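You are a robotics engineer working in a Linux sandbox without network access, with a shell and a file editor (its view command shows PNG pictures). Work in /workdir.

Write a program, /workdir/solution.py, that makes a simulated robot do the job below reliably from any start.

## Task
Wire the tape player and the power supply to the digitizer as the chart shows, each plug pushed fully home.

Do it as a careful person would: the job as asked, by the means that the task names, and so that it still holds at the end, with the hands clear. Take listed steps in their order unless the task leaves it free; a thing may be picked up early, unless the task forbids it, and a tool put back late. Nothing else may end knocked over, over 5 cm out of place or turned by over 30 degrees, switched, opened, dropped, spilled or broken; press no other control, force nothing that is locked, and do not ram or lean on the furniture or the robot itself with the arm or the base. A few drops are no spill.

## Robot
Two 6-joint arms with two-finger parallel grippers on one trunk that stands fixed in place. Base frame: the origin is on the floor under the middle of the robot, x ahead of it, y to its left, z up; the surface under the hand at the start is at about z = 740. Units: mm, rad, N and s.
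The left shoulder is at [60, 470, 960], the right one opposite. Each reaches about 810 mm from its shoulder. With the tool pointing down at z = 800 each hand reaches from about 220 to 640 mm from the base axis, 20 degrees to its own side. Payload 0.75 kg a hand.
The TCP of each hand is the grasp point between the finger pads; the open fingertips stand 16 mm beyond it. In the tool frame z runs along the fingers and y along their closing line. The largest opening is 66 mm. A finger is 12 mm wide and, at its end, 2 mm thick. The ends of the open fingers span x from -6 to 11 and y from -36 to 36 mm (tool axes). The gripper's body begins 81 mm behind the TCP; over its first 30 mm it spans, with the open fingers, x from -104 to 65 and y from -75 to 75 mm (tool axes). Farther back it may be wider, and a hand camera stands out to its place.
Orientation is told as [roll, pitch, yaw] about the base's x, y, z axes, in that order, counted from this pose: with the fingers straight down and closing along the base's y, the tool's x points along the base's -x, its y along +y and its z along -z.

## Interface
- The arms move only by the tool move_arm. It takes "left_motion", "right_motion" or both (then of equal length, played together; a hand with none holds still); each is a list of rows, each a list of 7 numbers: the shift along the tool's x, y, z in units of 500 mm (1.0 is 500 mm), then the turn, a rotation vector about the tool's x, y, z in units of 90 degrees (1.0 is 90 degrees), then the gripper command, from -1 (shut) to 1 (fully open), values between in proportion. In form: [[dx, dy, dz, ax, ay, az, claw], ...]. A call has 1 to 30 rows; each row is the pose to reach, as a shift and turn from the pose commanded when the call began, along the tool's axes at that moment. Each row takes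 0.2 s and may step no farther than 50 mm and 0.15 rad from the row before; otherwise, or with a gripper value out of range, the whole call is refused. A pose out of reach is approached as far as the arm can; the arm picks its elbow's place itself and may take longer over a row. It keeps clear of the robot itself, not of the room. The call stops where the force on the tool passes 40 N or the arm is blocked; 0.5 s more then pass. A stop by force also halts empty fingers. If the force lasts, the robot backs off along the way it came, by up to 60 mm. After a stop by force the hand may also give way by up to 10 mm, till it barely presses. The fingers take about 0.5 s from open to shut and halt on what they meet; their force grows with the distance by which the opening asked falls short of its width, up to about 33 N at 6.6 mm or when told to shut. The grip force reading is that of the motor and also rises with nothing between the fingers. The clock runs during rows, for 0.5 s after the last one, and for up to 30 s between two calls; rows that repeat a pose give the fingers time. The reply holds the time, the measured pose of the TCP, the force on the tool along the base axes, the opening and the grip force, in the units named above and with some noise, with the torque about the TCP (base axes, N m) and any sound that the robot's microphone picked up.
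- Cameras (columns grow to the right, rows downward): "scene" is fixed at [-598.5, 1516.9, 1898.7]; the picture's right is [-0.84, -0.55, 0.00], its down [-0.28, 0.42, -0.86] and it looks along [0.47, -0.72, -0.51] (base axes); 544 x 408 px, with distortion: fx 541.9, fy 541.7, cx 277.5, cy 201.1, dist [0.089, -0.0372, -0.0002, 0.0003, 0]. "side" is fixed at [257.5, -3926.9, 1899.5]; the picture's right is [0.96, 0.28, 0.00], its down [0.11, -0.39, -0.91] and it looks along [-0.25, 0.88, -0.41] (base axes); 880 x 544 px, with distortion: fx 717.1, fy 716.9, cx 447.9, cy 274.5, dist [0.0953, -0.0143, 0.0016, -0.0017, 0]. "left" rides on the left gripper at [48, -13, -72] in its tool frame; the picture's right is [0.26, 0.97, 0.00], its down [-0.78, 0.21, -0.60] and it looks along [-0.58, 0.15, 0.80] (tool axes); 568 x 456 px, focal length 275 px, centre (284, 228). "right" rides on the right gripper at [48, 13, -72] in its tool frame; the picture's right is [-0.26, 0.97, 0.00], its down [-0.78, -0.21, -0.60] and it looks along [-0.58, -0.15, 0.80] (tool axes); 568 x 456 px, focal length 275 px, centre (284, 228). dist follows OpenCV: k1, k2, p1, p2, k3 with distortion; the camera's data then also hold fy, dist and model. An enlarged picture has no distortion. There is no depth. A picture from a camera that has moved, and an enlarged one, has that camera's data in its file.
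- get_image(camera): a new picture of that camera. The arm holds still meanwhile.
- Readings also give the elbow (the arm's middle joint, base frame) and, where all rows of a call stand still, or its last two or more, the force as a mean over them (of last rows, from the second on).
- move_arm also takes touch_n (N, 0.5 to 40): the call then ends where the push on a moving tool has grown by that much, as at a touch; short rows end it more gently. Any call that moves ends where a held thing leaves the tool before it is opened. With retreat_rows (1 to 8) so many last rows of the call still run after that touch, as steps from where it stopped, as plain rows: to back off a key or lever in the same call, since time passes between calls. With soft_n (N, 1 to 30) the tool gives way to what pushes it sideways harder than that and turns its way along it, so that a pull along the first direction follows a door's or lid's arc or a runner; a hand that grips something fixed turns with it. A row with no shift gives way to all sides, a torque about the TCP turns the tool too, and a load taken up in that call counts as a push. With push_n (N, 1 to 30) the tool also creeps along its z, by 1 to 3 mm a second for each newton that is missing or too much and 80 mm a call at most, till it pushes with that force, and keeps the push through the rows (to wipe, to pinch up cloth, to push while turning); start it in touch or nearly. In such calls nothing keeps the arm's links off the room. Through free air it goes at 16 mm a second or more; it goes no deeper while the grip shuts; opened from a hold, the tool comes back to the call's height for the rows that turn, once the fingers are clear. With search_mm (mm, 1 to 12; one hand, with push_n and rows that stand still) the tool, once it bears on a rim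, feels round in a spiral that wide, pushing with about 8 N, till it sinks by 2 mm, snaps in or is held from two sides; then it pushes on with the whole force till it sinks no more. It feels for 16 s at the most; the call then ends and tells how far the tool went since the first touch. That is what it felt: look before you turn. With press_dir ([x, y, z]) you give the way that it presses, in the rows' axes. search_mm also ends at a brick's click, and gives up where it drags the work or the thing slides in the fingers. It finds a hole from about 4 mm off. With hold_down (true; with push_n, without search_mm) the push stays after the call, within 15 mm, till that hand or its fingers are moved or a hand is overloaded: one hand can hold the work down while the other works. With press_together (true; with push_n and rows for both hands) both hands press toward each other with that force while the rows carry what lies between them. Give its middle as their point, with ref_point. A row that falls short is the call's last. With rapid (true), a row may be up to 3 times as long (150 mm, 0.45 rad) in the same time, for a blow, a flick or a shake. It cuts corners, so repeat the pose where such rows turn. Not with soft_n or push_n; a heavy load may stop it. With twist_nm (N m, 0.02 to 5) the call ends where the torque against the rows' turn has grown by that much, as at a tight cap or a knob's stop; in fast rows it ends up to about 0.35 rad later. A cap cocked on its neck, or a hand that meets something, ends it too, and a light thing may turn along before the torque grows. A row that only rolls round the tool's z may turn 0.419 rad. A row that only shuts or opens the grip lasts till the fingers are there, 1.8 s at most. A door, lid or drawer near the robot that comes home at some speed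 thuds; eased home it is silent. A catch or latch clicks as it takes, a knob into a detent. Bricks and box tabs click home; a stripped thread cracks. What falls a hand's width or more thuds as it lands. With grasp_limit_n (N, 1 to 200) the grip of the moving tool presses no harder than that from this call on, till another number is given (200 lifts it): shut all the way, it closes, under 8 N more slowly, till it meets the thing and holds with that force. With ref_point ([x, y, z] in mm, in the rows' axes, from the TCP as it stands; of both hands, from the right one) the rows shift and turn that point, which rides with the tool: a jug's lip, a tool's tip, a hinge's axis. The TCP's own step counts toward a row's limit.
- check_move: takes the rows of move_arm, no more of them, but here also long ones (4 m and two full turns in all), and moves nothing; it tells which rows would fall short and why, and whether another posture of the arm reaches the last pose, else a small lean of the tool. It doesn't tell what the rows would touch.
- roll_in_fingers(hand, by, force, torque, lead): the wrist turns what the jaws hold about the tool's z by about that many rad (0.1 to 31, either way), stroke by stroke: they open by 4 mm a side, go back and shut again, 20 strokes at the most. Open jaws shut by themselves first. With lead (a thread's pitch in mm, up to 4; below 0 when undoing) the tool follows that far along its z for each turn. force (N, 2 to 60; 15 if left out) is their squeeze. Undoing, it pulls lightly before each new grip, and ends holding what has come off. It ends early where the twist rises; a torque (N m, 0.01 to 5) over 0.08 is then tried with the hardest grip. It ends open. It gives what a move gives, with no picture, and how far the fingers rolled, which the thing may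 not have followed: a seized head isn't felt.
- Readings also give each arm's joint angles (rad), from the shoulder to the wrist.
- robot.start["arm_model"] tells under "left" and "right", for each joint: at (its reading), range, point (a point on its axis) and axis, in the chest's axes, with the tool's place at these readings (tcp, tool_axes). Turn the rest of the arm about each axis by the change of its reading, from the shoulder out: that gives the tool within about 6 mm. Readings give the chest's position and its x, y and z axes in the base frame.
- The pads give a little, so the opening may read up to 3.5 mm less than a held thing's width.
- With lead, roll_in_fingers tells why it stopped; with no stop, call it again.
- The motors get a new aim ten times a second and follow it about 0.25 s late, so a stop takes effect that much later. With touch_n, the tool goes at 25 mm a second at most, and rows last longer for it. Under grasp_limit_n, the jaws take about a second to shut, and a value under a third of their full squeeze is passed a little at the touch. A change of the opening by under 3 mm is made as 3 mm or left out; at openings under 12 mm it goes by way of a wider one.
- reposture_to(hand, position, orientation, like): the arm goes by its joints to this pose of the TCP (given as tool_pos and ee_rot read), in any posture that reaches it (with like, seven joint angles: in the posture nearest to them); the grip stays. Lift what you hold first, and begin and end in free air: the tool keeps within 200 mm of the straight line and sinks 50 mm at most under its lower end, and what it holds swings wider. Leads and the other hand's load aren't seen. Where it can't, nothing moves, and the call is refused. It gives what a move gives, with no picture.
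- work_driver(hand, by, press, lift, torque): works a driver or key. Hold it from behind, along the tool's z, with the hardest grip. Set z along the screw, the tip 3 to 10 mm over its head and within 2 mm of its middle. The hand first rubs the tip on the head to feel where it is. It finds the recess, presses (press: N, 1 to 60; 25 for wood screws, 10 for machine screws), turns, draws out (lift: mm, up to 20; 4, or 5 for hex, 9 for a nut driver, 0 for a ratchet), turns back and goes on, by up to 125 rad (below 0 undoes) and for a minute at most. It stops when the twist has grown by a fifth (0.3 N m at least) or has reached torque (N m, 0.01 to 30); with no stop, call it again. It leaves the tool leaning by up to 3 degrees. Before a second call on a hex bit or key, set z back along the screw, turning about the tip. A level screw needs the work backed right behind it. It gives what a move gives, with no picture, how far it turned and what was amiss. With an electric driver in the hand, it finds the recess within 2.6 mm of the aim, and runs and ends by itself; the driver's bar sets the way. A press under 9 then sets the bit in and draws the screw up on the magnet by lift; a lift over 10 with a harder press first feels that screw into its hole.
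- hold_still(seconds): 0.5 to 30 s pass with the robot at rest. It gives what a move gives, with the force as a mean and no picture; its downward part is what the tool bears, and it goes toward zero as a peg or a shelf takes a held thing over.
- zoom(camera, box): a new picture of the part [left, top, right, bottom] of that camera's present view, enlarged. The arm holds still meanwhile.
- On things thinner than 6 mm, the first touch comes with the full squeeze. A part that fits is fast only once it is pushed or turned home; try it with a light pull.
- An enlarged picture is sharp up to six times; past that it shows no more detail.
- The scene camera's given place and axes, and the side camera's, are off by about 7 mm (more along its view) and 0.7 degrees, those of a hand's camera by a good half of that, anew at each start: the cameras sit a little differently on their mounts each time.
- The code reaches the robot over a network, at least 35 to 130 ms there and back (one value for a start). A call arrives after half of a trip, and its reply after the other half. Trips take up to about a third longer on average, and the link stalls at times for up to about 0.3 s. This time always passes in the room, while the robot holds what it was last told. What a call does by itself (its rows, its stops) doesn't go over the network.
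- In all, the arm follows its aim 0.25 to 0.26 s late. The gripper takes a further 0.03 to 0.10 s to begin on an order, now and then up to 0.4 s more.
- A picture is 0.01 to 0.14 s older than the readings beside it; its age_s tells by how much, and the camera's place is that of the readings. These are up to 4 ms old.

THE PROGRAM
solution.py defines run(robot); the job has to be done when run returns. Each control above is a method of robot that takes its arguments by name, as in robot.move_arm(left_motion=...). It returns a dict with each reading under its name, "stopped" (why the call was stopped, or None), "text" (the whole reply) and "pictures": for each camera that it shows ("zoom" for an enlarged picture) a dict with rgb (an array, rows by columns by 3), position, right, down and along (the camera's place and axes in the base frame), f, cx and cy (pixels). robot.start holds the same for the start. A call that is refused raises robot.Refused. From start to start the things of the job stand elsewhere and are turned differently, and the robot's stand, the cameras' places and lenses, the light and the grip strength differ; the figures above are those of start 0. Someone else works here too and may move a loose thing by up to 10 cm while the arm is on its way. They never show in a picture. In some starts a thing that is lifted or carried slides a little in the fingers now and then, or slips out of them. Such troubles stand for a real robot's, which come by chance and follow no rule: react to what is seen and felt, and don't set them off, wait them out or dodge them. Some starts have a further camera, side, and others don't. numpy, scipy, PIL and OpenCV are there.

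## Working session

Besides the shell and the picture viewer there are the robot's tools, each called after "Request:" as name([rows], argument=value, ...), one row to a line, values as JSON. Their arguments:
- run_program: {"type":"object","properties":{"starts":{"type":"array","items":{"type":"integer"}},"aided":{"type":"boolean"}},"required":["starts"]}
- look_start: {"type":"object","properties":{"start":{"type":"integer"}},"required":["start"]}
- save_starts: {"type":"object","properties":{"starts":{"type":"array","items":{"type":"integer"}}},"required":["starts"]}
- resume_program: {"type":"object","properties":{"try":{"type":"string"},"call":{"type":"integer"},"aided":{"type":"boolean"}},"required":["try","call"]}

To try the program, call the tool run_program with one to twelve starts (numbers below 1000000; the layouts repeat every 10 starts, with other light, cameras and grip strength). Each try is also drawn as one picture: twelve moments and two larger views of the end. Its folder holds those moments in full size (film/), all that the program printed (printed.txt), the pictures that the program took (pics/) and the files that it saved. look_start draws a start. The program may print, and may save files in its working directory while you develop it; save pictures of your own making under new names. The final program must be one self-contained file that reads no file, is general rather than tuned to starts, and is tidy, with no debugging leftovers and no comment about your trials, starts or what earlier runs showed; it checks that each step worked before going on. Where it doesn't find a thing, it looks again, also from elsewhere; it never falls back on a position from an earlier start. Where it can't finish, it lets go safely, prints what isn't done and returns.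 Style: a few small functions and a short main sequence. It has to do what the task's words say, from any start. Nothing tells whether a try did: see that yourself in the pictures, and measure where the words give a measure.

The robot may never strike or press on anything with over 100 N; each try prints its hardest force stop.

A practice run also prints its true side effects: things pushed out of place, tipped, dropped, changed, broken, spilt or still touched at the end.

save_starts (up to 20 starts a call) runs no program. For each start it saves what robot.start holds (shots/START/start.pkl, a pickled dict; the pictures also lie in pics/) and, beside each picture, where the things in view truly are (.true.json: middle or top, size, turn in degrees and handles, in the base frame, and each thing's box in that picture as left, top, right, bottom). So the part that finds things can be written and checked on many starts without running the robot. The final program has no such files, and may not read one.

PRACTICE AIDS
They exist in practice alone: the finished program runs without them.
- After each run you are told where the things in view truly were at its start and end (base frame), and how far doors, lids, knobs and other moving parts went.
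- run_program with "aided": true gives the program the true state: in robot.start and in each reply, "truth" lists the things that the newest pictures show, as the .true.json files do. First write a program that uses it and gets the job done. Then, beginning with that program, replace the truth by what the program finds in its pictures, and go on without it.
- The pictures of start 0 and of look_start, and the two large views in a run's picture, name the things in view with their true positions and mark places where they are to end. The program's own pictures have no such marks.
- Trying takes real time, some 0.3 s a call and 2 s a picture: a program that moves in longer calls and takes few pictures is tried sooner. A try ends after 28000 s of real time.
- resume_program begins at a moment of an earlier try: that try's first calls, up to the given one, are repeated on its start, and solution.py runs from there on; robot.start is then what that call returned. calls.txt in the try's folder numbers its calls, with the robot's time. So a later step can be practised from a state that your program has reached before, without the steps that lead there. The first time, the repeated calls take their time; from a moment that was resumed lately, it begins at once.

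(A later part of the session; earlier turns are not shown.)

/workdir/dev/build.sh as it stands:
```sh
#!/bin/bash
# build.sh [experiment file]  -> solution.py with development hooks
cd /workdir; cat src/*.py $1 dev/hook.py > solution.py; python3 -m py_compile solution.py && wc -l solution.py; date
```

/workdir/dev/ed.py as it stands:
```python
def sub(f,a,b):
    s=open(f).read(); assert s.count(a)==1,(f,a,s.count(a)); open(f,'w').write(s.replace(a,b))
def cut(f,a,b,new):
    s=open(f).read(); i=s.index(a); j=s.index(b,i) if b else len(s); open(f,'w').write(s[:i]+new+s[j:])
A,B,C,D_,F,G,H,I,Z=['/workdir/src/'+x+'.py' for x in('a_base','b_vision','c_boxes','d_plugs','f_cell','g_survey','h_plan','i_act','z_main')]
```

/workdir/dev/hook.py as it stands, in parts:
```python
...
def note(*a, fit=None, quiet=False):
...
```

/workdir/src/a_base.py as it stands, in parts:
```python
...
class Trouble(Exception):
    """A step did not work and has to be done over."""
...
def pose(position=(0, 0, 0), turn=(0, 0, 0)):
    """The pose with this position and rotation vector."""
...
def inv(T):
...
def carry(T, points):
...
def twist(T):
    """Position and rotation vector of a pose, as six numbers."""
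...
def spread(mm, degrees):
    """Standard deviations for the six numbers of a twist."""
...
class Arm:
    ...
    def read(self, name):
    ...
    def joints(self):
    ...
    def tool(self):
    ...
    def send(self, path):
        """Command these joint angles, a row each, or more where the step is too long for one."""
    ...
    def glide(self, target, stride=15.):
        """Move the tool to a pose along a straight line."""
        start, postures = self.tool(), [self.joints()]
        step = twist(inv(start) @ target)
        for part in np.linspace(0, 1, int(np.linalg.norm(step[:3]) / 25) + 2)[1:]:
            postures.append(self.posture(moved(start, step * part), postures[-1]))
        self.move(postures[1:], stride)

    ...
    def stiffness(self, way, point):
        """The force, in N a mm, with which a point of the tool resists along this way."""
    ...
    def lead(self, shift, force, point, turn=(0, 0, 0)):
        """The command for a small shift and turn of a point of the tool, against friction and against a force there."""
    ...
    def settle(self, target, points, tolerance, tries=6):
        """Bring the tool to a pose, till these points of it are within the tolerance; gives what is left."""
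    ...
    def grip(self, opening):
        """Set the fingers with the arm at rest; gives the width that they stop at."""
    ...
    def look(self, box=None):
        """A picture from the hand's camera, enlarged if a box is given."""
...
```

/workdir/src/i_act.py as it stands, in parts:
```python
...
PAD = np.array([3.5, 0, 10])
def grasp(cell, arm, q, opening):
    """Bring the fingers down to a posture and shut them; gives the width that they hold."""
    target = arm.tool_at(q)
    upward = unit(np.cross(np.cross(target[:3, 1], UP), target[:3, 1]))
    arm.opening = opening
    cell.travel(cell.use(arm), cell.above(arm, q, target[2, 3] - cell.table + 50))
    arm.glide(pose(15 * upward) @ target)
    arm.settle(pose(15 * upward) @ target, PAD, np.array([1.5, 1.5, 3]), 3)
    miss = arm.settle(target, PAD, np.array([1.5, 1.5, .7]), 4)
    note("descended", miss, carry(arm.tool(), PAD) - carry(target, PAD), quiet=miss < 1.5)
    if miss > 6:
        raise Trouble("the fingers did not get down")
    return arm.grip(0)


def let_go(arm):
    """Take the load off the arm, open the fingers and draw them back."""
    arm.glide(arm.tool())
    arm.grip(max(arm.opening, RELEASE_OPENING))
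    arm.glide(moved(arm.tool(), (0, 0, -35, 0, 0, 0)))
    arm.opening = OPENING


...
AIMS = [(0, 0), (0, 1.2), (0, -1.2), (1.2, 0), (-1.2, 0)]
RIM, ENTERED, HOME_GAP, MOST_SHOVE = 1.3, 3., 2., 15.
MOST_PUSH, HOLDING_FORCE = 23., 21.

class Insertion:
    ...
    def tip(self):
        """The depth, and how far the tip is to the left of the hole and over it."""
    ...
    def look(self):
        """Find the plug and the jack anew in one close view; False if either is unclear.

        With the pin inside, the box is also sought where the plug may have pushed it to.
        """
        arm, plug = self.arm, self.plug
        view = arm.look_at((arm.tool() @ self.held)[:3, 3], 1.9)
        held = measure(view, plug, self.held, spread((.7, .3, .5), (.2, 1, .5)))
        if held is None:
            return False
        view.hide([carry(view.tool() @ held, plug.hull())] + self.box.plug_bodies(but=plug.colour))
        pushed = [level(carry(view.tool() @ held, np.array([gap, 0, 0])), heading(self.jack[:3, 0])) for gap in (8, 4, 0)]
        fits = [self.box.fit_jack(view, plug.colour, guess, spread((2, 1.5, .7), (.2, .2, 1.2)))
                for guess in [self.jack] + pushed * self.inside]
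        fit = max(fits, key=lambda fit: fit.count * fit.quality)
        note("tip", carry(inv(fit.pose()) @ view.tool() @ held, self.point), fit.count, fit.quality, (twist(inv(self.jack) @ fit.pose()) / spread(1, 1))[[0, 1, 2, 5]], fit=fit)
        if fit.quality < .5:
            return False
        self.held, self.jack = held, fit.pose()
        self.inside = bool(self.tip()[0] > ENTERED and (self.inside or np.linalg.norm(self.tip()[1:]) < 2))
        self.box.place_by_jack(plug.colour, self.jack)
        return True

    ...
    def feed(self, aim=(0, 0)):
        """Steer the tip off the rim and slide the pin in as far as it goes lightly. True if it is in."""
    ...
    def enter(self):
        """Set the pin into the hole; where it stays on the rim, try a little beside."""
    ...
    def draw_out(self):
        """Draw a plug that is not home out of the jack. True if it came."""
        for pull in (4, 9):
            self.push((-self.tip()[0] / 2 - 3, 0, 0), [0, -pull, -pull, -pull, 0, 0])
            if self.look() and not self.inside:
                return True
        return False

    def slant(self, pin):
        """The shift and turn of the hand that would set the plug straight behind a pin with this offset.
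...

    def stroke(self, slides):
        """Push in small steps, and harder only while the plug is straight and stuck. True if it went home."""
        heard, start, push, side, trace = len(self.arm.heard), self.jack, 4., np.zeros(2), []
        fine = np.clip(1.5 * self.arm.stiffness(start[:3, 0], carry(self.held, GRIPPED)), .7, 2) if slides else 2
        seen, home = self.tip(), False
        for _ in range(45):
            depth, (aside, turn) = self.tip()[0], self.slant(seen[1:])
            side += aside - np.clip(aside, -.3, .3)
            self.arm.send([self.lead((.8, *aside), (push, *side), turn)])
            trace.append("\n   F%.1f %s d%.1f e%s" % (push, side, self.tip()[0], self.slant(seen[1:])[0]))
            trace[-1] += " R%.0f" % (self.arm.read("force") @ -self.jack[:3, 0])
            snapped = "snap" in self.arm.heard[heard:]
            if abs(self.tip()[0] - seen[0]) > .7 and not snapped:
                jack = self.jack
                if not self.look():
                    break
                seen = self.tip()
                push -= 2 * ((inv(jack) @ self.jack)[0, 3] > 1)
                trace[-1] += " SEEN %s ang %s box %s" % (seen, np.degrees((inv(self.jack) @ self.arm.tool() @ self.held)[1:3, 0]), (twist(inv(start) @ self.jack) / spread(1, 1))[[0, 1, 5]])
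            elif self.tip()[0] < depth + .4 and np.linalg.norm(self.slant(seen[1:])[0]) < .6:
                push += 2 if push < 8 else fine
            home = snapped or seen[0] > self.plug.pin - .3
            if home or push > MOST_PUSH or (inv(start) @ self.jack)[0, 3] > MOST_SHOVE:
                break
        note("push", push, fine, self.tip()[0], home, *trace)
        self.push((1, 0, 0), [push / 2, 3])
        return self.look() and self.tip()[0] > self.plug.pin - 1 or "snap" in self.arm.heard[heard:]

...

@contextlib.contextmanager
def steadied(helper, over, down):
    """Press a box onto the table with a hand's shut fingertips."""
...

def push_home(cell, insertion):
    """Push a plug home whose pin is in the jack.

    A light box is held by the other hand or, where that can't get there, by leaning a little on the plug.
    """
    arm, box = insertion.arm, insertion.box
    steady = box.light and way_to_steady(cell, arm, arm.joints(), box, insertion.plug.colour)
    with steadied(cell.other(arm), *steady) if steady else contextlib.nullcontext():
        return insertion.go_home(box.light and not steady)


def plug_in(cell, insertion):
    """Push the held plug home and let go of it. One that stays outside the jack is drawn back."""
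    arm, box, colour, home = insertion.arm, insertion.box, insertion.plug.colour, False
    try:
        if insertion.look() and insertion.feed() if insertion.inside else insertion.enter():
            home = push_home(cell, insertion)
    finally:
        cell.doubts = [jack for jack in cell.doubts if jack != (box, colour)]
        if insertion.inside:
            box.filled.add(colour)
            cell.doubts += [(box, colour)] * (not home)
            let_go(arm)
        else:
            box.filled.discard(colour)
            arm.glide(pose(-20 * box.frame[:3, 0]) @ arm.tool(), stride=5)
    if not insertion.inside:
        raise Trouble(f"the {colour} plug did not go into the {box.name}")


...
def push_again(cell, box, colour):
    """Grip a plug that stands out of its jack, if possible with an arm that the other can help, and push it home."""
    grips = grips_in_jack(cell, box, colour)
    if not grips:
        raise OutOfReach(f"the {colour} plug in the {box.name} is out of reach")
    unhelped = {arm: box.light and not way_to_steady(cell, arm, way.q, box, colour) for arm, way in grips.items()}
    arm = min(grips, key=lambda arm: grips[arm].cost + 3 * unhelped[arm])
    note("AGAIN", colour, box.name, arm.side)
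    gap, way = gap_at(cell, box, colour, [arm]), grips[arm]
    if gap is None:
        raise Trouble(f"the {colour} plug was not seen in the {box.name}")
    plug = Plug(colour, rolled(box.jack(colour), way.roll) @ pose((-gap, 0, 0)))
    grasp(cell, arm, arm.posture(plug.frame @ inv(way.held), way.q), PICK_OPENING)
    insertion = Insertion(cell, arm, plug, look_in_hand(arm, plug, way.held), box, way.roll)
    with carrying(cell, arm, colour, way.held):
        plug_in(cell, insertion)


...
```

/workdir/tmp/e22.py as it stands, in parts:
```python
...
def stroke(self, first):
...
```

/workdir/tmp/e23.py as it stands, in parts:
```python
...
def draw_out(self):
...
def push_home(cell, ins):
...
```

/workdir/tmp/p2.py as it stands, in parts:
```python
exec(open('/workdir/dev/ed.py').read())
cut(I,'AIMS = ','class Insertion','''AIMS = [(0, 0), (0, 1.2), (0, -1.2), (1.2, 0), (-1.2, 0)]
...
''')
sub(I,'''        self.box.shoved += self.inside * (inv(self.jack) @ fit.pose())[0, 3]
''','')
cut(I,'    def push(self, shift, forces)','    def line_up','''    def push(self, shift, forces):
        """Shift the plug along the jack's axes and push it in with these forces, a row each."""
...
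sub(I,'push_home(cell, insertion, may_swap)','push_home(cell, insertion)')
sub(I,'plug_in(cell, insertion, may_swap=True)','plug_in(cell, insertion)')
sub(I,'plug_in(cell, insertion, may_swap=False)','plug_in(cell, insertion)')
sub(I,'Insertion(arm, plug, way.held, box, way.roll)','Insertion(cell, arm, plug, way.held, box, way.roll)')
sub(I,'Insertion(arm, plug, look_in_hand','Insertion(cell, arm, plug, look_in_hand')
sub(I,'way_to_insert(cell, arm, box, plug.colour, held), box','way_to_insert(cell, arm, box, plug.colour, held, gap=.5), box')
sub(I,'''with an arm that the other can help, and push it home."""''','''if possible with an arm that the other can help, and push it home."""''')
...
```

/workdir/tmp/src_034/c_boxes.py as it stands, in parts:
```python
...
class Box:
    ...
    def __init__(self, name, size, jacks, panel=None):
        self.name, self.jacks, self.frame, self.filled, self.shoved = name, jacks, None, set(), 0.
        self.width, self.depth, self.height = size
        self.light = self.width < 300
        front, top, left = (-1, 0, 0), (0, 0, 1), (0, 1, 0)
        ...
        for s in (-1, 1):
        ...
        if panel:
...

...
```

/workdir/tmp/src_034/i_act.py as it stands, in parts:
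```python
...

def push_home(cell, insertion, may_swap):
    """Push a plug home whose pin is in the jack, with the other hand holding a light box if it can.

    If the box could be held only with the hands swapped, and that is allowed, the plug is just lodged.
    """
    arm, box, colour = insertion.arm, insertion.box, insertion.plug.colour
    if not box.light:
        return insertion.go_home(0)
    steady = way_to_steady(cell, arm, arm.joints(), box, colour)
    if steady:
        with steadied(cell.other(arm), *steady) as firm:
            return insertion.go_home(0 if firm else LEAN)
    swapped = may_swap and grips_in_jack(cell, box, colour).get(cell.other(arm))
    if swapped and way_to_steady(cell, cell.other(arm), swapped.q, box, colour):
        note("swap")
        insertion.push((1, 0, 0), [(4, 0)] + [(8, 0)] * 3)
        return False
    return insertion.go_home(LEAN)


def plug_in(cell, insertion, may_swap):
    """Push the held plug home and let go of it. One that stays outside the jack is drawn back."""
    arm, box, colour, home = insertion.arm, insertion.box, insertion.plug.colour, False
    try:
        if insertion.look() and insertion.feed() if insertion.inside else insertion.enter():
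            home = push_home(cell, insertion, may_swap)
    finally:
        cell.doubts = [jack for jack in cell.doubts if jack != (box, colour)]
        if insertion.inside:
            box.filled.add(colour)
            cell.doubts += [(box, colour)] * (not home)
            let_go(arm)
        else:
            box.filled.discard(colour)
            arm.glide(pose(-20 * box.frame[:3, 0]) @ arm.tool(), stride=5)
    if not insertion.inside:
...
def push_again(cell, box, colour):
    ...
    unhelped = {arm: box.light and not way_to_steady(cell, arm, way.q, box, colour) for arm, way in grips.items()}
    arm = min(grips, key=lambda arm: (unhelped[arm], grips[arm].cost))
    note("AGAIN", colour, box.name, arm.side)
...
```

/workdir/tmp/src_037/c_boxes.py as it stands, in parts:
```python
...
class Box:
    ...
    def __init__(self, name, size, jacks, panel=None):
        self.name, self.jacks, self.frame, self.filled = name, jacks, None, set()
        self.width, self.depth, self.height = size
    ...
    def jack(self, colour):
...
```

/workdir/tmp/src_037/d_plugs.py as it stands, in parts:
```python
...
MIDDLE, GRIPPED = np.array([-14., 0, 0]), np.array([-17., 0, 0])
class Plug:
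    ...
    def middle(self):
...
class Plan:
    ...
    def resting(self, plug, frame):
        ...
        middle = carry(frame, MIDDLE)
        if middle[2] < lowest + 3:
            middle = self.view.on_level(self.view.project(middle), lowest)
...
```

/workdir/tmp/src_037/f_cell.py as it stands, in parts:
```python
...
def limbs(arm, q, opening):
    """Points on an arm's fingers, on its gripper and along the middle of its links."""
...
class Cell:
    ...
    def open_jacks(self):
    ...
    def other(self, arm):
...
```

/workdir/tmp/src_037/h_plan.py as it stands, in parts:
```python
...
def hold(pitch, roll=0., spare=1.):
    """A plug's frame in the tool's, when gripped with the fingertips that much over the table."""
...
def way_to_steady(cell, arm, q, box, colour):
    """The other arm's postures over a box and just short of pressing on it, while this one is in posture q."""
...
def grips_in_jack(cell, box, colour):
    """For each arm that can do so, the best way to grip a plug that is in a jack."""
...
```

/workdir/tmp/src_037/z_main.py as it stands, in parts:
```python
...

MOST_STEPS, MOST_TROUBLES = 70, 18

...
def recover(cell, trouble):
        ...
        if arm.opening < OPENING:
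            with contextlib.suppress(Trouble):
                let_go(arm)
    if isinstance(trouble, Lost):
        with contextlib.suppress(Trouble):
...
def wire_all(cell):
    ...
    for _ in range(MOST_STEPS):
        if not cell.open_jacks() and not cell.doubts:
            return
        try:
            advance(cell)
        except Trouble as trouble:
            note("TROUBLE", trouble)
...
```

```bash
cd /workdir && cp -r src tmp/src_038 && cat > tmp/p1.py <<'EOF'
exec(open('/workdir/dev/ed.py').read())
sub(D_,"if middle[2] < lowest + 3:","if middle[2] < lowest + 8:")
sub(C,"self.name, self.jacks, self.frame, self.filled = name, jacks, None, set()","self.name, self.jacks, self.frame, self.filled, self.shoved = name, jacks, None, set(), 0.")
sub(A,"for part in np.linspace(0, 1, int(np.linalg.norm(step[:3]) / 25) + 2)[1:]:","for part in np.linspace(0, 1, int(np.linalg.norm(step / spread(25, 15))) + 2)[1:]:")
sub(I,'''    miss = arm.settle(target, PAD, np.array([1.5, 1.5, .7]), 4)
''','''    too_low = cell.table - limbs(arm, q, opening)[0][:, 2].min()
    if too_low > 1:
        arm.settle(pose((too_low + 1) * upward) @ target, PAD, 1.5, 3)
        arm.grip(opening / 2 + 4)
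    miss = arm.settle(target, PAD, np.array([1.5, 1.5, .7]), 4)
''')
sub(I,'''    """Bring the fingers down to a posture and shut them; gives the width that they hold."""
''','''    """Bring the fingers down to a posture and shut them; gives the width that they hold.

    The fingers of a rolled hand are half shut on the way, or the lower one would stand on the table.
    """
''')
sub(I,'''    arm.glide(arm.tool())
    arm.grip(max(''','''    with contextlib.suppress(Trouble):
        arm.glide(arm.tool())
    arm.grip(max(''')
sub(I,'''RIM, ENTERED, HOME_GAP, MOST_SHOVE = 1.3, 3., 2., 15.
MOST_PUSH, HOLDING_FORCE = 23., 21.''','''RIM, ENTERED, DETENT, HOME_GAP = 1.3, 3., 6.5, 2.
MOST_PUSH, MOST_READING, MOST_LEAN, HOLDING_FORCE = 23., 32., 5., 21.
MOST_SLIDE, MOST_SHOVE = 5.5, 90.''')
sub(I,'''        self.held, self.jack = held, fit.pose()
''','''        self.box.shoved += self.inside * (inv(self.jack) @ fit.pose())[0, 3]
        self.held, self.jack = held, fit.pose()
''')
sub(I,"for pull in (4, 9):","for pull in (5, 9, 13):")
cut(I,"    def stroke(self, slides):","@contextlib.contextmanager\ndef steadied",'''    def stroke(self):
        """Push in small steps, and harder while the plug is stuck. True if it went home.

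        Where the box begins to slide, the hand leans on the plug a little; if it slides on, the stroke ends.
        """
        heard, start, seen, trace = len(self.arm.heard), self.jack, self.tip(), []
        push, lean, side = 4., 0., np.zeros(2)
        fine = np.clip(1.5 * self.arm.stiffness(start[:3, 0], carry(self.held, GRIPPED)), 1, 2)
        for _ in range(45):
            depth, (aside, turn) = self.tip()[0], self.slant(seen[1:])
            aside[1] = -.3 if lean else aside[1]
            side = np.clip(side + aside - np.clip(aside, -.3, .3), (-3, -4), (3, 1.5))
            self.arm.send([self.lead((.8, *aside), (push, side[0], side[1] - lean), turn)])
            trace.append("\\n   F%.1f %s d%.1f e%s" % (push, side - (0, lean), self.tip()[0], self.slant(seen[1:])[0]))
            trace[-1] += " R%.0f" % (self.arm.read("force") @ -self.jack[:3, 0])
            if "snap" in self.arm.heard[heard:]:
                break
            if abs(self.tip()[0] - seen[0]) > .7:
                if not self.look():
                    break
                seen, slid = self.tip(), (inv(start) @ self.jack)[0, 3]
                trace[-1] += " SEEN %s ang %s box %s" % (seen, np.degrees((inv(self.jack) @ self.arm.tool() @ self.held)[1:3, 0]), (twist(inv(start) @ self.jack) / spread(1, 1))[[0, 1, 5]])
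                if seen[0] > self.plug.pin - .3 or slid > MOST_SLIDE:
                    break
                if slid > 1.3 + lean / 2 and seen[0] > self.plug.pin - DETENT:
                    push, lean = push - 1, min(lean + 2.5, MOST_LEAN)
            elif self.tip()[0] < depth + .4:
                push += (2 if push < 8 else fine) / (1 if np.linalg.norm(aside) < .6 else 3)
            if push > MOST_PUSH or np.linalg.norm(self.arm.read("force")) > MOST_READING:
                break
        note("push", push, fine, self.tip()[0], "snap" in self.arm.heard[heard:] or seen[0] > self.plug.pin - .3, *trace)
        self.push((1, 0, 0), [push / 2, 3])
        return self.look() and self.tip()[0] > self.plug.pin - 1 or "snap" in self.arm.heard[heard:]

    def go_home(self, tries):
        """Push till the plug is heard to snap or seen to be home; after a vain stroke it is set in anew."""
        return self.stroke() or tries > 1 and self.draw_out() and self.enter() and self.go_home(tries - 1)


''')
cut(I,"def push_home(cell, insertion):","@contextlib.contextmanager\ndef carrying",'''def push_home(cell, insertion, may_swap):
    """Push a plug home whose pin is in the jack, with the other hand holding a light box if it can get there.

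    If the box could be held with the hands swapped, one stroke is all that is tried without help.
    """
    arm, box, colour = insertion.arm, insertion.box, insertion.plug.colour
    steady = box.light and way_to_steady(cell, arm, arm.joints(), box, colour)
    if steady:
        with steadied(cell.other(arm), *steady):
            return insertion.go_home(3)
    swapped = box.light and may_swap and grips_in_jack(cell, box, colour).get(cell.other(arm))
    return insertion.go_home(1 if swapped and way_to_steady(cell, cell.other(arm), swapped.q, box, colour) else 3)


def plug_in(cell, insertion, may_swap):
    """Push the held plug home and let go of it. One that stays outside the jack is drawn back."""
    arm, box, colour, home = insertion.arm, insertion.box, insertion.plug.colour, False
    try:
        if insertion.look() and insertion.feed() if insertion.inside else insertion.enter():
            home = push_home(cell, insertion, may_swap)
    finally:
        cell.doubts = [jack for jack in cell.doubts if jack != (box, colour)]
        lodged = insertion.inside and insertion.tip()[0] > RIM
        if lodged:
            box.filled.add(colour)
            cell.doubts += [(box, colour)] * (not home)
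            let_go(arm)
        else:
            box.filled.discard(colour)
            arm.glide(pose(-20 * box.frame[:3, 0]) @ arm.tool(), stride=5)
    if not lodged:
        raise Trouble(f"the {colour} plug did not go into the {box.name}")


''')
sub(I,'''            plug_in(cell, insertion)


def push_again''','''            plug_in(cell, insertion, may_swap=True)


def push_again''')
sub(I,'''        plug_in(cell, insertion)


def check_seat''','''        plug_in(cell, insertion, may_swap=False)


def check_seat''')
sub(I,"arm = min(grips, key=lambda arm: grips[arm].cost + 3 * unhelped[arm])","arm = min(grips, key=lambda arm: (unhelped[arm], grips[arm].cost))")
sub(Z,"MOST_STEPS, MOST_TROUBLES = 70, 18","MOST_STEPS, MOST_TROUBLES = 80, 25")
sub(Z,'''        if not cell.open_jacks() and not cell.doubts:
            return
''','''        if not cell.open_jacks() and not cell.doubts:
            return
        if max(box.shoved for box in cell.boxes) > MOST_SHOVE:
            raise Trouble("a box slides away before its plug goes home")
''')
EOF
python3 tmp/p1.py && dev/build.sh && python3 dev/nn.py runs/034_start28 | grep -n "can't" | cut -c1-400
```

```text
1936 solution.py
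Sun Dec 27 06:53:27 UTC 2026
8:[839] PULL black [ 416 -437 746 ] right [ 309 -338 746 ] 24 [-12 190 0 ] |[847] descended 1.65 [0.2 0. 1.2]| |[848] !! move_arm stopped in row 1 (right hand): the force on the tool passed | |[848] TROUBLE stopped in row 1 (right hand): the force on the tool passed its limit| |[857] TROUBLE the black lead can't be drawn clear| gap[dig b]-1.6q0.14 gap[dig b]-1.3q0.13 gap[dig b]-1.1q0.14 gap[pow b]
18:[1276] JOB white [503 84 746 ] right 42 tape player |[1279] pick 24.0 -10.0 0.0| |[1286] laying down [413.9 -69. 746. ] 116.14| |[1291] TROUBLE the white plug can't go into the tape player as it is held|
19:[1296] JOB white [517 -0 750] right 42 tape player |[1300] pick 24.0 0.0 -0.34| |[1309] descended 4.31 [1.1 1.7 2.9]| |[1312] laying down [413.9 -69. 746. ] 73.27| |[1317] TROUBLE the white plug can't go into the tape player as it is held|
20:[1322] JOB white [469 -26 750] right 42 tape player |[1326] pick 24.0 0.0 -0.34| |[1335] laying down [ 452.8 -108.4 746. ] 74.7| |[1340] TROUBLE the white plug can't go into the tape player as it is held|
21:[1343] JOB white [ 485 -128 746 ] right 16 tape player |[1355] laying down [ 394.4 -128.1 746. ] -62.14| |[1360] TROUBLE the white plug can't go into the tape player as it is held|
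```

Request:
run_program(starts=[40,41,42,43,44,45,46,47,49,98,52,55], aided=true)

```text
start 40: the program ran to its end; ended at 996 s after 678 calls; force stops 0; side effects: none; picture: runs/042_start40/film.png
truly, at the start (base frame, mm): yellow lead middle [413.0, 141.0, 743.0]; yellow plug middle [440.0, 354.0, 746.0], turned -7.0 degrees; yellow plug middle [384.0, -71.0, 746.0], turned 172.0 degrees; white lead middle [366.0, 146.0, 743.0]; white plug middle [393.0, 388.0, 746.0], turned -7.0 degrees; white plug middle [328.0, -94.0, 747.0], turned 173.0 degrees; red lead middle [339.0, 120.0, 743.0]; red plug middle [309.0, 402.0, 746.0], turned 11.0 degrees; red plug middle [369.0, -163.0, 746.0], turned 12.0 degrees; black lead middle [435.0, -137.0, 743.0]; black plug middle [423.0, 55.0, 746.0], turned -179.0 degrees; black plug middle [447.0, -328.0, 746.0], turned 174.0 degrees; digitizer middle [559.0, -66.0, 777.0], turned -88.0 degrees; tape player middle [619.0, 282.0, 785.0], turned -83.0 degrees; power supply middle [576.0, -305.0, 777.0], turned -106.0 degrees
truly, at the end (base frame, mm): yellow lead middle [424.0, 13.0, 776.0]; yellow plug middle [497.0, 146.0, 785.0], turned -81.0 degrees; yellow plug middle [482.0, 6.0, 785.0], turned -91.0 degrees; white lead middle [369.0, 78.0, 760.0]; white plug middle [491.0, 191.0, 785.0], turned -80.0 degrees; white plug middle [483.0, -38.0, 785.0], turned 92.0 degrees; red lead middle [357.0, 67.0, 758.0]; red plug middle [486.0, 236.0, 784.0], turned 28.0 degrees; red plug middle [483.0, -83.0, 785.0], turned -105.0 degrees; black lead middle [421.0, -166.0, 769.0]; black plug middle [482.0, -148.0, 785.0], turned 89.0 degrees; black plug middle [496.0, -284.0, 785.0],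 turned -104.0 degrees
All plugs are home.

start 41: the program ran to its end; ended at 800 s after 617 calls; force stops 0; side effects: none; picture: runs/042_start41/film.png
truly, at the start (base frame, mm): yellow lead middle [436.0, 22.0, 743.0]; yellow plug middle [456.0, 222.0, 746.0], turned 14.0 degrees; yellow plug middle [362.0, -175.0, 746.0], turned 163.0 degrees; white lead middle [403.0, 86.0, 743.0]; white plug middle [366.0, 324.0, 746.0], turned -174.0 degrees; white plug middle [436.0, -151.0, 746.0], turned -3.0 degrees; red lead middle [322.0, -81.0, 743.0]; red plug middle [381.0, 197.0, 747.0], turned -152.0 degrees; red plug middle [264.0, -359.0, 746.0], turned -8.0 degrees; black lead middle [352.0, -91.0, 743.0]; black plug middle [434.0, 68.0, 747.0], turned -57.0 degrees; black plug middle [331.0, -278.0, 746.0], turned 174.0 degrees; digitizer middle [563.0, -118.0, 777.0], turned -94.0 degrees; power supply middle [515.0, -343.0, 777.0], turned -118.0 degrees; tape player middle [614.0, 219.0, 785.0], turned -91.0 degrees
truly, at the end (base frame, mm): yellow lead middle [386.0, 25.0, 767.0]; yellow plug middle [475.0, 101.0, 785.0], turned -91.0 degrees; yellow plug middle [496.0, -37.0, 785.0], turned -94.0 degrees; white lead middle [368.0, 44.0, 760.0]; white plug middle [475.0, 146.0, 785.0], turned -79.0 degrees; white plug middle [492.0, -81.0, 785.0], turned 86.0 degrees; red lead middle [355.0, 28.0, 758.0]; red plug middle [476.0, 191.0, 785.0], turned 88.0 degrees; red plug middle [489.0, -126.0, 785.0], turned 91.0 degrees; black lead middle [367.0, -212.0, 764.0]; black plug middle [480.0, -190.0, 785.0], turned -92.0 degrees; black plug middle [440.0, -304.0, 785.0], turned -117.0 degrees; power supply middle [515.0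, -343.0, 777.0], turned -117.0 degrees
All plugs are home.

start 42: the program ran to its end; ended at 1600 s after 1362 calls; force stops 1, the hardest at 40 N; side effects: vt white lead a is still touched; picture: runs/042_start42/film.png
truly, at the start (base frame, mm): yellow lead middle [388.0, -55.0, 743.0]; yellow plug middle [534.0, 101.0, 746.0], turned -49.0 degrees; yellow plug middle [245.0, -215.0, 746.0], turned 137.0 degrees; white lead middle [418.0, 74.0, 743.0]; white plug middle [621.0, 209.0, 747.0], turned -63.0 degrees; white plug middle [215.0, -60.0, 746.0], turned 124.0 degrees; red lead middle [486.0, 96.0, 743.0]; red plug middle [667.0, 316.0, 746.0], turned -36.0 degrees; red plug middle [306.0, -123.0, 746.0], turned -33.0 degrees; black lead middle [370.0, -141.0, 743.0]; black plug middle [534.0, -58.0, 746.0], turned -79.0 degrees; black plug middle [241.0, -280.0, 746.0], turned 143.0 degrees; digitizer middle [477.0, -202.0, 777.0], turned -130.0 degrees; power supply middle [351.0, -370.0, 777.0], turned -132.0 degrees; wiring chart middle [544.0, -487.0, 882.0], turned -135.0 degrees
truly, at the end (base frame, mm): yellow lead middle [441.0, 4.0, 764.0]; yellow plug middle [578.0, -16.0, 785.0], turned -129.0 degrees; yellow plug middle [482.0, -105.0, 785.0], turned -134.0 degrees; white lead middle [437.0, 24.0, 759.0]; white plug middle [598.0, 27.0, 784.0], turned -125.0 degrees; white plug middle [451.0, -137.0, 785.0], turned -136.0 degrees; red lead middle [480.0, 67.0, 750.0]; red plug middle [646.0, 293.0, 747.0], turned -39.0 degrees; red plug middle [421.0, -171.0, 785.0], turned -134.0 degrees; black lead middle [377.0, -88.0, 757.0]; black plug middle [530.0, -51.0, 747.0], turned -95.0 degrees; black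 plug middle [375.0, -217.0, 785.0], turned -132.0 degrees; tape player middle [761.0, -11.0, 785.0], turned -130.0 degrees; digitizer middle [491.0, -216.0, 777.0], turned -133.0 degrees; power supply middle [351.0, -370.0, 777.0], turned -132.0 degrees; wiring chart middle [544.0, -487.0, 882.0], turned -135.0 degrees
cut short

start 43: the program ran to its end; ended at 1600 s after 1367 calls; force stops 0; side effects: vt red lead a is still touched; picture: runs/042_start43/film.png
truly, at the start (base frame, mm): yellow lead middle [551.0, 146.0, 746.0]; yellow plug middle [716.0, 274.0, 746.0], turned -48.0 degrees; yellow plug middle [353.0, 88.0, 748.0], turned 105.0 degrees; white lead middle [413.0, 109.0, 743.0]; white plug middle [624.0, 232.0, 747.0], turned -71.0 degrees; white plug middle [205.0, -19.0, 746.0], turned 123.0 degrees; red lead middle [469.0, 135.0, 744.0]; red plug middle [688.0, 313.0, 746.0], turned 131.0 degrees; red plug middle [274.0, -64.0, 746.0], turned -31.0 degrees; black lead middle [361.0, 22.0, 744.0]; black plug middle [452.0, 189.0, 746.0], turned 143.0 degrees; black plug middle [281.0, -151.0, 746.0], turned -27.0 degrees; digitizer middle [496.0, -163.0, 777.0], turned -130.0 degrees; power supply middle [326.0, -291.0, 777.0], turned -143.0 degrees; wiring chart middle [531.0, -434.0, 882.0], turned -140.0 degrees
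truly, at the end (base frame, mm): yellow lead middle [487.0, 62.0, 766.0]; yellow plug middle [611.0, 10.0, 785.0], turned 53.0 degrees; yellow plug middle [483.0, -53.0, 785.0], turned -129.0 degrees; white lead middle [466.0, 65.0, 761.0]; white plug middle [638.0, 46.0, 785.0], turned 52.0 degrees; white plug middle [454.0, -87.0, 785.0], turned -136.0 degrees; red lead middle [480.0, 55.0, 755.0]; red plug middle [650.0, 94.0, 783.0], turned 53.0 degrees; red plug middle [425.0, -121.0, 785.0], turned -130.0 degrees; black lead middle [306.0, -111.0, 762.0]; black plug middle [381.0, -168.0, 785.0], turned 43.0 degrees; black plug middle [276.0, -224.0, 784.0], turned -160.0 degrees; tape player middle [792.0, 25.0, 785.0], turned -126.0 degrees; digitizer middle [497.0, -163.0, 777.0], turned -130.0 degrees; power supply middle [326.0, -291.0, 777.0], turned -143.0 degrees; wiring chart middle [531.0, -434.0, 882.0], turned -140.0 degrees
cut short

start 44: the program ran to its end; ended at 1523 s after 1223 calls; force stops 0; side effects: none; picture: runs/042_start44/film.png
truly, at the start (base frame, mm): yellow lead middle [523.0, 97.0, 743.0]; yellow plug middle [660.0, 259.0, 746.0], turned -37.0 degrees; yellow plug middle [356.0, -36.0, 746.0], turned 122.0 degrees; white lead middle [384.0, 144.0, 743.0]; white plug middle [549.0, 324.0, 746.0], turned -42.0 degrees; white plug middle [218.0, -35.0, 746.0], turned 137.0 degrees; red lead middle [469.0, 89.0, 743.0]; red plug middle [633.0, 321.0, 746.0], turned -31.0 degrees; red plug middle [292.0, -133.0, 746.0], turned -34.0 degrees; black lead middle [412.0, -81.0, 743.0]; black plug middle [577.0, 16.0, 746.0], turned 117.0 degrees; black plug middle [246.0, -176.0, 746.0], turned 103.0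 degrees; digitizer middle [459.0, -216.0, 777.0], turned -131.0 degrees; power supply middle [286.0, -383.0, 777.0], turned -149.0 degrees
truly, at the end (base frame, mm): yellow lead middle [418.0, -57.0, 772.0]; yellow plug middle [570.0, -33.0, 785.0], turned -132.0 degrees; yellow plug middle [453.0, -111.0, 785.0], turned -132.0 degrees; white lead middle [419.0, -28.0, 759.0]; white plug middle [602.0, -1.0, 785.0], turned -133.0 degrees; white plug middle [423.0, -144.0, 785.0], turned -132.0 degrees; red lead middle [415.0, 7.0, 759.0]; red plug middle [632.0, 32.0, 785.0], turned -132.0 degrees; red plug middle [393.0, -177.0, 785.0], turned -133.0 degrees; black lead middle [294.0, -183.0, 772.0]; black plug middle [348.0, -223.0, 785.0], turned -136.0 degrees; black plug middle [244.0, -311.0, 785.0], turned -151.0 degrees; power supply middle [287.0, -384.0, 777.0], turned -149.0 degrees; wiring chart middle [508.0, -461.0, 882.0], turned -141.0 degrees; digitizer middle [464.0, -221.0, 777.0], turned -132.0 degrees
All plugs are home.

start 45: the program ran to its end; ended at 1600 s after 1138 calls; force stops 0; side effects: none; picture: runs/042_start45/film.png
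truly, at the start (base frame, mm): yellow lead middle [547.0, 111.0, 743.0]; yellow plug middle [719.0, 237.0, 746.0], turned -50.0 degrees; yellow plug middle [363.0, 1.0, 746.0], turned 117.0 degrees; white lead middle [470.0, 170.0, 743.0]; white plug middle [638.0, 347.0, 746.0], turned -30.0 degrees; white plug middle [302.0, -7.0, 746.0], turned 134.0 degrees; red lead middle [446.0, 97.0, 743.0]; red plug middle [649.0, 296.0, 746.0], turned -42.0 degrees; red plug middle [242.0, -101.0, 746.0], turned -42.0 degrees; black lead middle [431.0, -18.0, 743.0]; black plug middle [595.0, 81.0, 746.0], turned -56.0 degrees; black plug middle [270.0, -123.0, 746.0], turned 127.0 degrees; digitizer middle [502.0, -199.0, 777.0], turned -138.0 degrees; power supply middle [382.0, -386.0, 777.0], turned -151.0 degrees
truly, at the end (base frame, mm): yellow lead middle [482.0, 70.0, 753.0]; yellow plug middle [614.0, 181.0, 747.0], turned -83.0 degrees; yellow plug middle [520.0, -100.0, 784.0], turned -143.0 degrees; white lead middle [468.0, 172.0, 743.0]; white plug middle [638.0, 347.0, 747.0], turned 125.0 degrees; white plug middle [302.0, -7.0, 747.0], turned 135.0 degrees; red lead middle [439.0, 106.0, 743.0]; red plug middle [649.0, 296.0, 747.0], turned 7.0 degrees; red plug middle [243.0, -99.0, 747.0], turned -24.0 degrees; black lead middle [410.0, -36.0, 752.0]; black plug middle [551.0, 67.0, 747.0], turned -69.0 degrees; black plug middle [395.0, -191.0, 783.0], turned 138.0 degrees; digitizer middle [513.0, -213.0, 777.0], turned -142.0 degrees; power supply middle [382.0, -386.0, 777.0], turned -151.0 degrees
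cut short

start 46: the program ran to its end; ended at 919 s after 673 calls; force stops 0; side effects: none; picture: runs/042_start46/film.png
truly, at the start (base frame, mm): yellow lead middle [419.0, 92.0, 744.0]; yellow plug middle [415.0, 302.0, 746.0], turned 11.0 degrees; yellow plug middle [419.0, -120.0, 746.0], turned -175.0 degrees; white lead middle [367.0, 211.0, 744.0]; white plug middle [434.0, 445.0, 746.0], turned 167.0 degrees; white plug middle [314.0, -27.0, 746.0], turned -13.0 degrees; red lead middle [423.0, 122.0, 743.0]; red plug middle [350.0, 396.0, 746.0], turned -173.0 degrees; red plug middle [486.0, -153.0, 746.0], turned 0.0 degrees; black lead middle [439.0, -47.0, 743.0]; black plug middle [460.0, 144.0, 746.0], turned 179.0 degrees; black plug middle [433.0, -237.0, 746.0], turned -172.0 degrees; power supply middle [554.0, -306.0, 777.0], turned -115.0 degrees; tape player middle [624.0, 257.0, 785.0], turned -88.0 degrees; digitizer middle [605.0, -77.0, 777.0], turned -82.0 degrees
truly, at the end (base frame, mm): yellow lead middle [425.0, 5.0, 766.0]; yellow plug middle [491.0, 132.0, 785.0], turned -88.0 degrees; yellow plug middle [516.0, -13.0, 785.0], turned -84.0 degrees; white lead middle [402.0, 24.0, 762.0]; white plug middle [489.0, 177.0, 785.0], turned 92.0 degrees; white plug middle [522.0, -57.0, 785.0], turned 99.0 degrees; red lead middle [389.0, 55.0, 756.0]; red plug middle [488.0, 222.0, 785.0], turned 92.0 degrees; red plug middle [527.0, -102.0, 785.0], turned 98.0 degrees; black lead middle [447.0, -161.0, 771.0]; black plug middle [479.0, -271.0, 785.0], turned -113.0 degrees; black plug middle [534.0, -166.0, 785.0], turned 102.0 degrees; power supply middle [556.0, -306.0, 777.0], turned -115.0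 degrees
All plugs are home.

start 47: the program ran to its end; ended at 834 s after 605 calls; force stops 0; side effects: none; picture: runs/042_start47/film.png
truly, at the start (base frame, mm): yellow lead middle [478.0, 220.0, 743.0]; yellow plug middle [459.0, 433.0, 746.0], turned 5.0 degrees; yellow plug middle [495.0, 6.0, 746.0], turned -176.0 degrees; white lead middle [307.0, -21.0, 743.0]; white plug middle [316.0, 223.0, 746.0], turned -2.0 degrees; white plug middle [296.0, -265.0, 746.0], turned 177.0 degrees; red lead middle [423.0, 87.0, 743.0]; red plug middle [429.0, 369.0, 746.0], turned 176.0 degrees; red plug middle [475.0, -185.0, 746.0], turned 25.0 degrees; black lead middle [399.0, -123.0, 743.0]; black plug middle [427.0, 67.0, 746.0], turned 172.0 degrees; black plug middle [371.0, -312.0, 746.0], turned -1.0 degrees; digitizer middle [600.0, -69.0, 777.0], turned -88.0 degrees; power supply middle [582.0, -289.0, 777.0], turned -91.0 degrees
truly, at the end (base frame, mm): yellow lead middle [407.0, 70.0, 764.0]; yellow plug middle [515.0, 147.0, 785.0], turned -92.0 degrees; yellow plug middle [519.0, 4.0, 785.0], turned 93.0 degrees; white lead middle [403.0, 81.0, 761.0]; white plug middle [519.0, 192.0, 785.0], turned 65.0 degrees; white plug middle [519.0, -41.0, 785.0], turned -92.0 degrees; red lead middle [401.0, 71.0, 757.0]; red plug middle [521.0, 237.0, 785.0], turned 72.0 degrees; red plug middle [521.0, -86.0, 785.0], turned 131.0 degrees; black lead middle [418.0, -199.0, 765.0]; black plug middle [520.0, -151.0, 785.0], turned 87.0 degrees; black plug middle [499.0, -290.0, 786.0], turned -82.0 degrees
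All plugs are home.

start 49: the program ran to its end; ended at 1605 s after 986 calls; force stops 0; side effects: none; picture: runs/042_start49/film.png
truly, at the start (base frame, mm): yellow lead middle [418.0, 174.0, 743.0]; yellow plug middle [445.0, 386.0, 746.0], turned -5.0 degrees; yellow plug middle [389.0, -37.0, 746.0], turned 172.0 degrees; white lead middle [408.0, 19.0, 744.0]; white plug middle [361.0, 249.0, 746.0], turned 33.0 degrees; white plug middle [384.0, -222.0, 746.0], turned 175.0 degrees; red lead middle [320.0, 38.0, 743.0]; red plug middle [346.0, 321.0, 746.0], turned -2.0 degrees; red plug middle [293.0, -245.0, 746.0], turned -1.0 degrees; black lead middle [424.0, -126.0, 743.0]; black plug middle [459.0, 63.0, 746.0], turned 166.0 degrees; black plug middle [388.0, -314.0, 746.0], turned 161.0 degrees; power supply middle [544.0, -271.0, 777.0], turned -89.0 degrees; digitizer middle [595.0, -70.0, 777.0], turned -90.0 degrees
truly, at the end (base frame, mm): yellow lead middle [442.0, 14.0, 764.0]; yellow plug middle [493.0, 145.0, 785.0], turned -89.0 degrees; yellow plug middle [519.0, 4.0, 785.0], turned -96.0 degrees; white lead middle [431.0, 29.0, 761.0]; white plug middle [494.0, 190.0, 785.0], turned 89.0 degrees; white plug middle [519.0, -41.0, 785.0], turned -90.0 degrees; red lead middle [380.0, 70.0, 758.0]; red plug middle [494.0, 235.0, 785.0], turned 89.0 degrees; red plug middle [519.0, -86.0, 785.0], turned 92.0 degrees; black lead middle [456.0, -65.0, 763.0]; black plug middle [515.0, -150.0, 784.0], turned 75.0 degrees; black plug middle [520.0, -112.0, 750.0], turned 84.0 degrees
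cut short

start 98: the program ran to its end; ended at 1600 s after 1024 calls; force stops 1, the hardest at 46 N; side effects: none; picture: runs/042_start98/film.png
truly, at the start (base frame, mm): yellow lead middle [447.0, -150.0, 743.0]; yellow plug middle [570.0, 25.0, 746.0], turned -35.0 degrees; yellow plug middle [323.0, -325.0, 746.0], turned 144.0 degrees; white lead middle [449.0, 35.0, 744.0]; white plug middle [588.0, 235.0, 746.0], turned -36.0 degrees; white plug middle [300.0, -156.0, 746.0], turned 136.0 degrees; red lead middle [409.0, -26.0, 743.0]; red plug middle [588.0, 179.0, 746.0], turned 157.0 degrees; red plug middle [205.0, -219.0, 746.0], turned -40.0 degrees; black lead middle [384.0, -175.0, 743.0]; black plug middle [508.0, -29.0, 746.0], turned 137.0 degrees; black plug middle [260.0, -321.0, 746.0], turned 129.0 degrees; digitizer middle [492.0, -325.0, 777.0], turned -141.0 degrees; power supply middle [349.0, -464.0, 777.0], turned -134.0 degrees; wiring chart middle [573.0, -569.0, 882.0], turned -134.0 degrees
truly, at the end (base frame, mm): yellow lead middle [412.0, -176.0, 770.0]; yellow plug middle [519.0, -135.0, 747.0], turned 143.0 degrees; yellow plug middle [444.0, -229.0, 785.0], turned -129.0 degrees; white lead middle [440.0, -149.0, 775.0]; white plug middle [623.0, -66.0, 785.0], turned -137.0 degrees; white plug middle [417.0, -265.0, 785.0], turned -127.0 degrees; red lead middle [460.0, -86.0, 766.0]; red plug middle [658.0, -37.0, 785.0], turned 34.0 degrees; red plug middle [390.0, -301.0, 785.0], turned -124.0 degrees; black lead middle [300.0, -234.0, 772.0]; black plug middle [271.0, -258.0, 747.0], turned 0.0 degrees; black plug middle [351.0, -292.0, 748.0], turned 54.0 degrees; tape player middle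 [771.0, -120.0, 785.0], turned -139.0 degrees; power supply middle [345.0, -469.0, 777.0], turned -129.0 degrees; digitizer middle [465.0, -338.0, 777.0], turned -127.0 degrees; wiring chart middle [573.0, -569.0, 882.0], turned -134.0 degrees
cut short

start 52: the program ran to its end; ended at 1607 s after 1248 calls; force stops 0; side effects: none; picture: runs/042_start52/film.png
truly, at the start (base frame, mm): yellow lead middle [388.0, -55.0, 743.0]; yellow plug middle [534.0, 101.0, 746.0], turned -49.0 degrees; yellow plug middle [245.0, -215.0, 746.0], turned 137.0 degrees; white lead middle [418.0, 74.0, 743.0]; white plug middle [621.0, 209.0, 747.0], turned -63.0 degrees; white plug middle [215.0, -60.0, 746.0], turned 124.0 degrees; red lead middle [486.0, 96.0, 743.0]; red plug middle [667.0, 316.0, 746.0], turned -36.0 degrees; red plug middle [306.0, -123.0, 746.0], turned -33.0 degrees; black lead middle [370.0, -141.0, 743.0]; black plug middle [534.0, -58.0, 746.0], turned -79.0 degrees; black plug middle [241.0, -280.0, 746.0], turned 143.0 degrees; digitizer middle [478.0, -202.0, 777.0], turned -130.0 degrees; power supply middle [351.0, -370.0, 777.0], turned -132.0 degrees
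truly, at the end (base frame, mm): yellow lead middle [392.0, -2.0, 754.0]; yellow plug middle [301.0, -30.0, 747.0], turned 113.0 degrees; yellow plug middle [486.0, -111.0, 785.0], turned -134.0 degrees; white lead middle [442.0, 57.0, 754.0]; white plug middle [602.0, 206.0, 747.0], turned -65.0 degrees; white plug middle [455.0, -143.0, 785.0], turned -136.0 degrees; red lead middle [480.0, 64.0, 750.0]; red plug middle [645.0, 291.0, 747.0], turned -40.0 degrees; red plug middle [424.0, -176.0, 785.0], turned -135.0 degrees; black lead middle [378.0, -90.0, 756.0]; black plug middle [530.0, -52.0, 747.0], turned -96.0 degrees; black plug middle [378.0, -222.0, 785.0], turned -133.0 degrees; power supply middle [351.0, -370.0, 777.0], turned -132.0 degrees; wiring chart middle [544.0, -487.0, 882.0], turned -135.0 degrees
cut short

start 55: the program ran to its end; ended at 1600 s after 1142 calls; force stops 0; side effects: vt yellow lead b is still touched; picture: runs/042_start55/film.png
truly, at the start (base frame, mm): yellow lead middle [547.0, 111.0, 743.0]; yellow plug middle [720.0, 237.0, 746.0], turned -50.0 degrees; yellow plug middle [363.0, 1.0, 746.0], turned 117.0 degrees; white lead middle [470.0, 170.0, 743.0]; white plug middle [638.0, 347.0, 746.0], turned -30.0 degrees; white plug middle [302.0, -7.0, 746.0], turned 134.0 degrees; red lead middle [446.0, 97.0, 743.0]; red plug middle [649.0, 295.0, 746.0], turned -42.0 degrees; red plug middle [242.0, -101.0, 746.0], turned -42.0 degrees; black lead middle [431.0, -19.0, 743.0]; black plug middle [595.0, 81.0, 746.0], turned -56.0 degrees; black plug middle [270.0, -123.0, 746.0], turned 127.0 degrees; digitizer middle [502.0, -199.0, 777.0], turned -138.0 degrees; power supply middle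 [382.0, -387.0, 777.0], turned -151.0 degrees
truly, at the end (base frame, mm): yellow lead middle [425.0, 25.0, 757.0]; yellow plug middle [534.0, 129.0, 747.0], turned -74.0 degrees; yellow plug middle [517.0, -93.0, 785.0], turned -143.0 degrees; white lead middle [468.0, 172.0, 743.0]; white plug middle [638.0, 347.0, 747.0], turned 121.0 degrees; white plug middle [301.0, -6.0, 747.0], turned 136.0 degrees; red lead middle [440.0, 105.0, 743.0]; red plug middle [649.0, 295.0, 747.0], turned -3.0 degrees; red plug middle [243.0, -99.0, 747.0], turned -35.0 degrees; black lead middle [431.0, -20.0, 743.0]; black plug middle [595.0, 79.0, 747.0], turned -24.0 degrees; black plug middle [269.0, -123.0, 747.0], turned 122.0 degrees; digitizer middle [510.0, -208.0, 777.0], turned -143.0 degrees; tape player middle [741.0, 35.0, 785.0], turned -135.0 degrees; power supply middle [382.0, -387.0, 777.0], turned -151.0 degrees; wiring chart middle [651.0, -392.0, 882.0], turned -134.0 degrees
cut short
```

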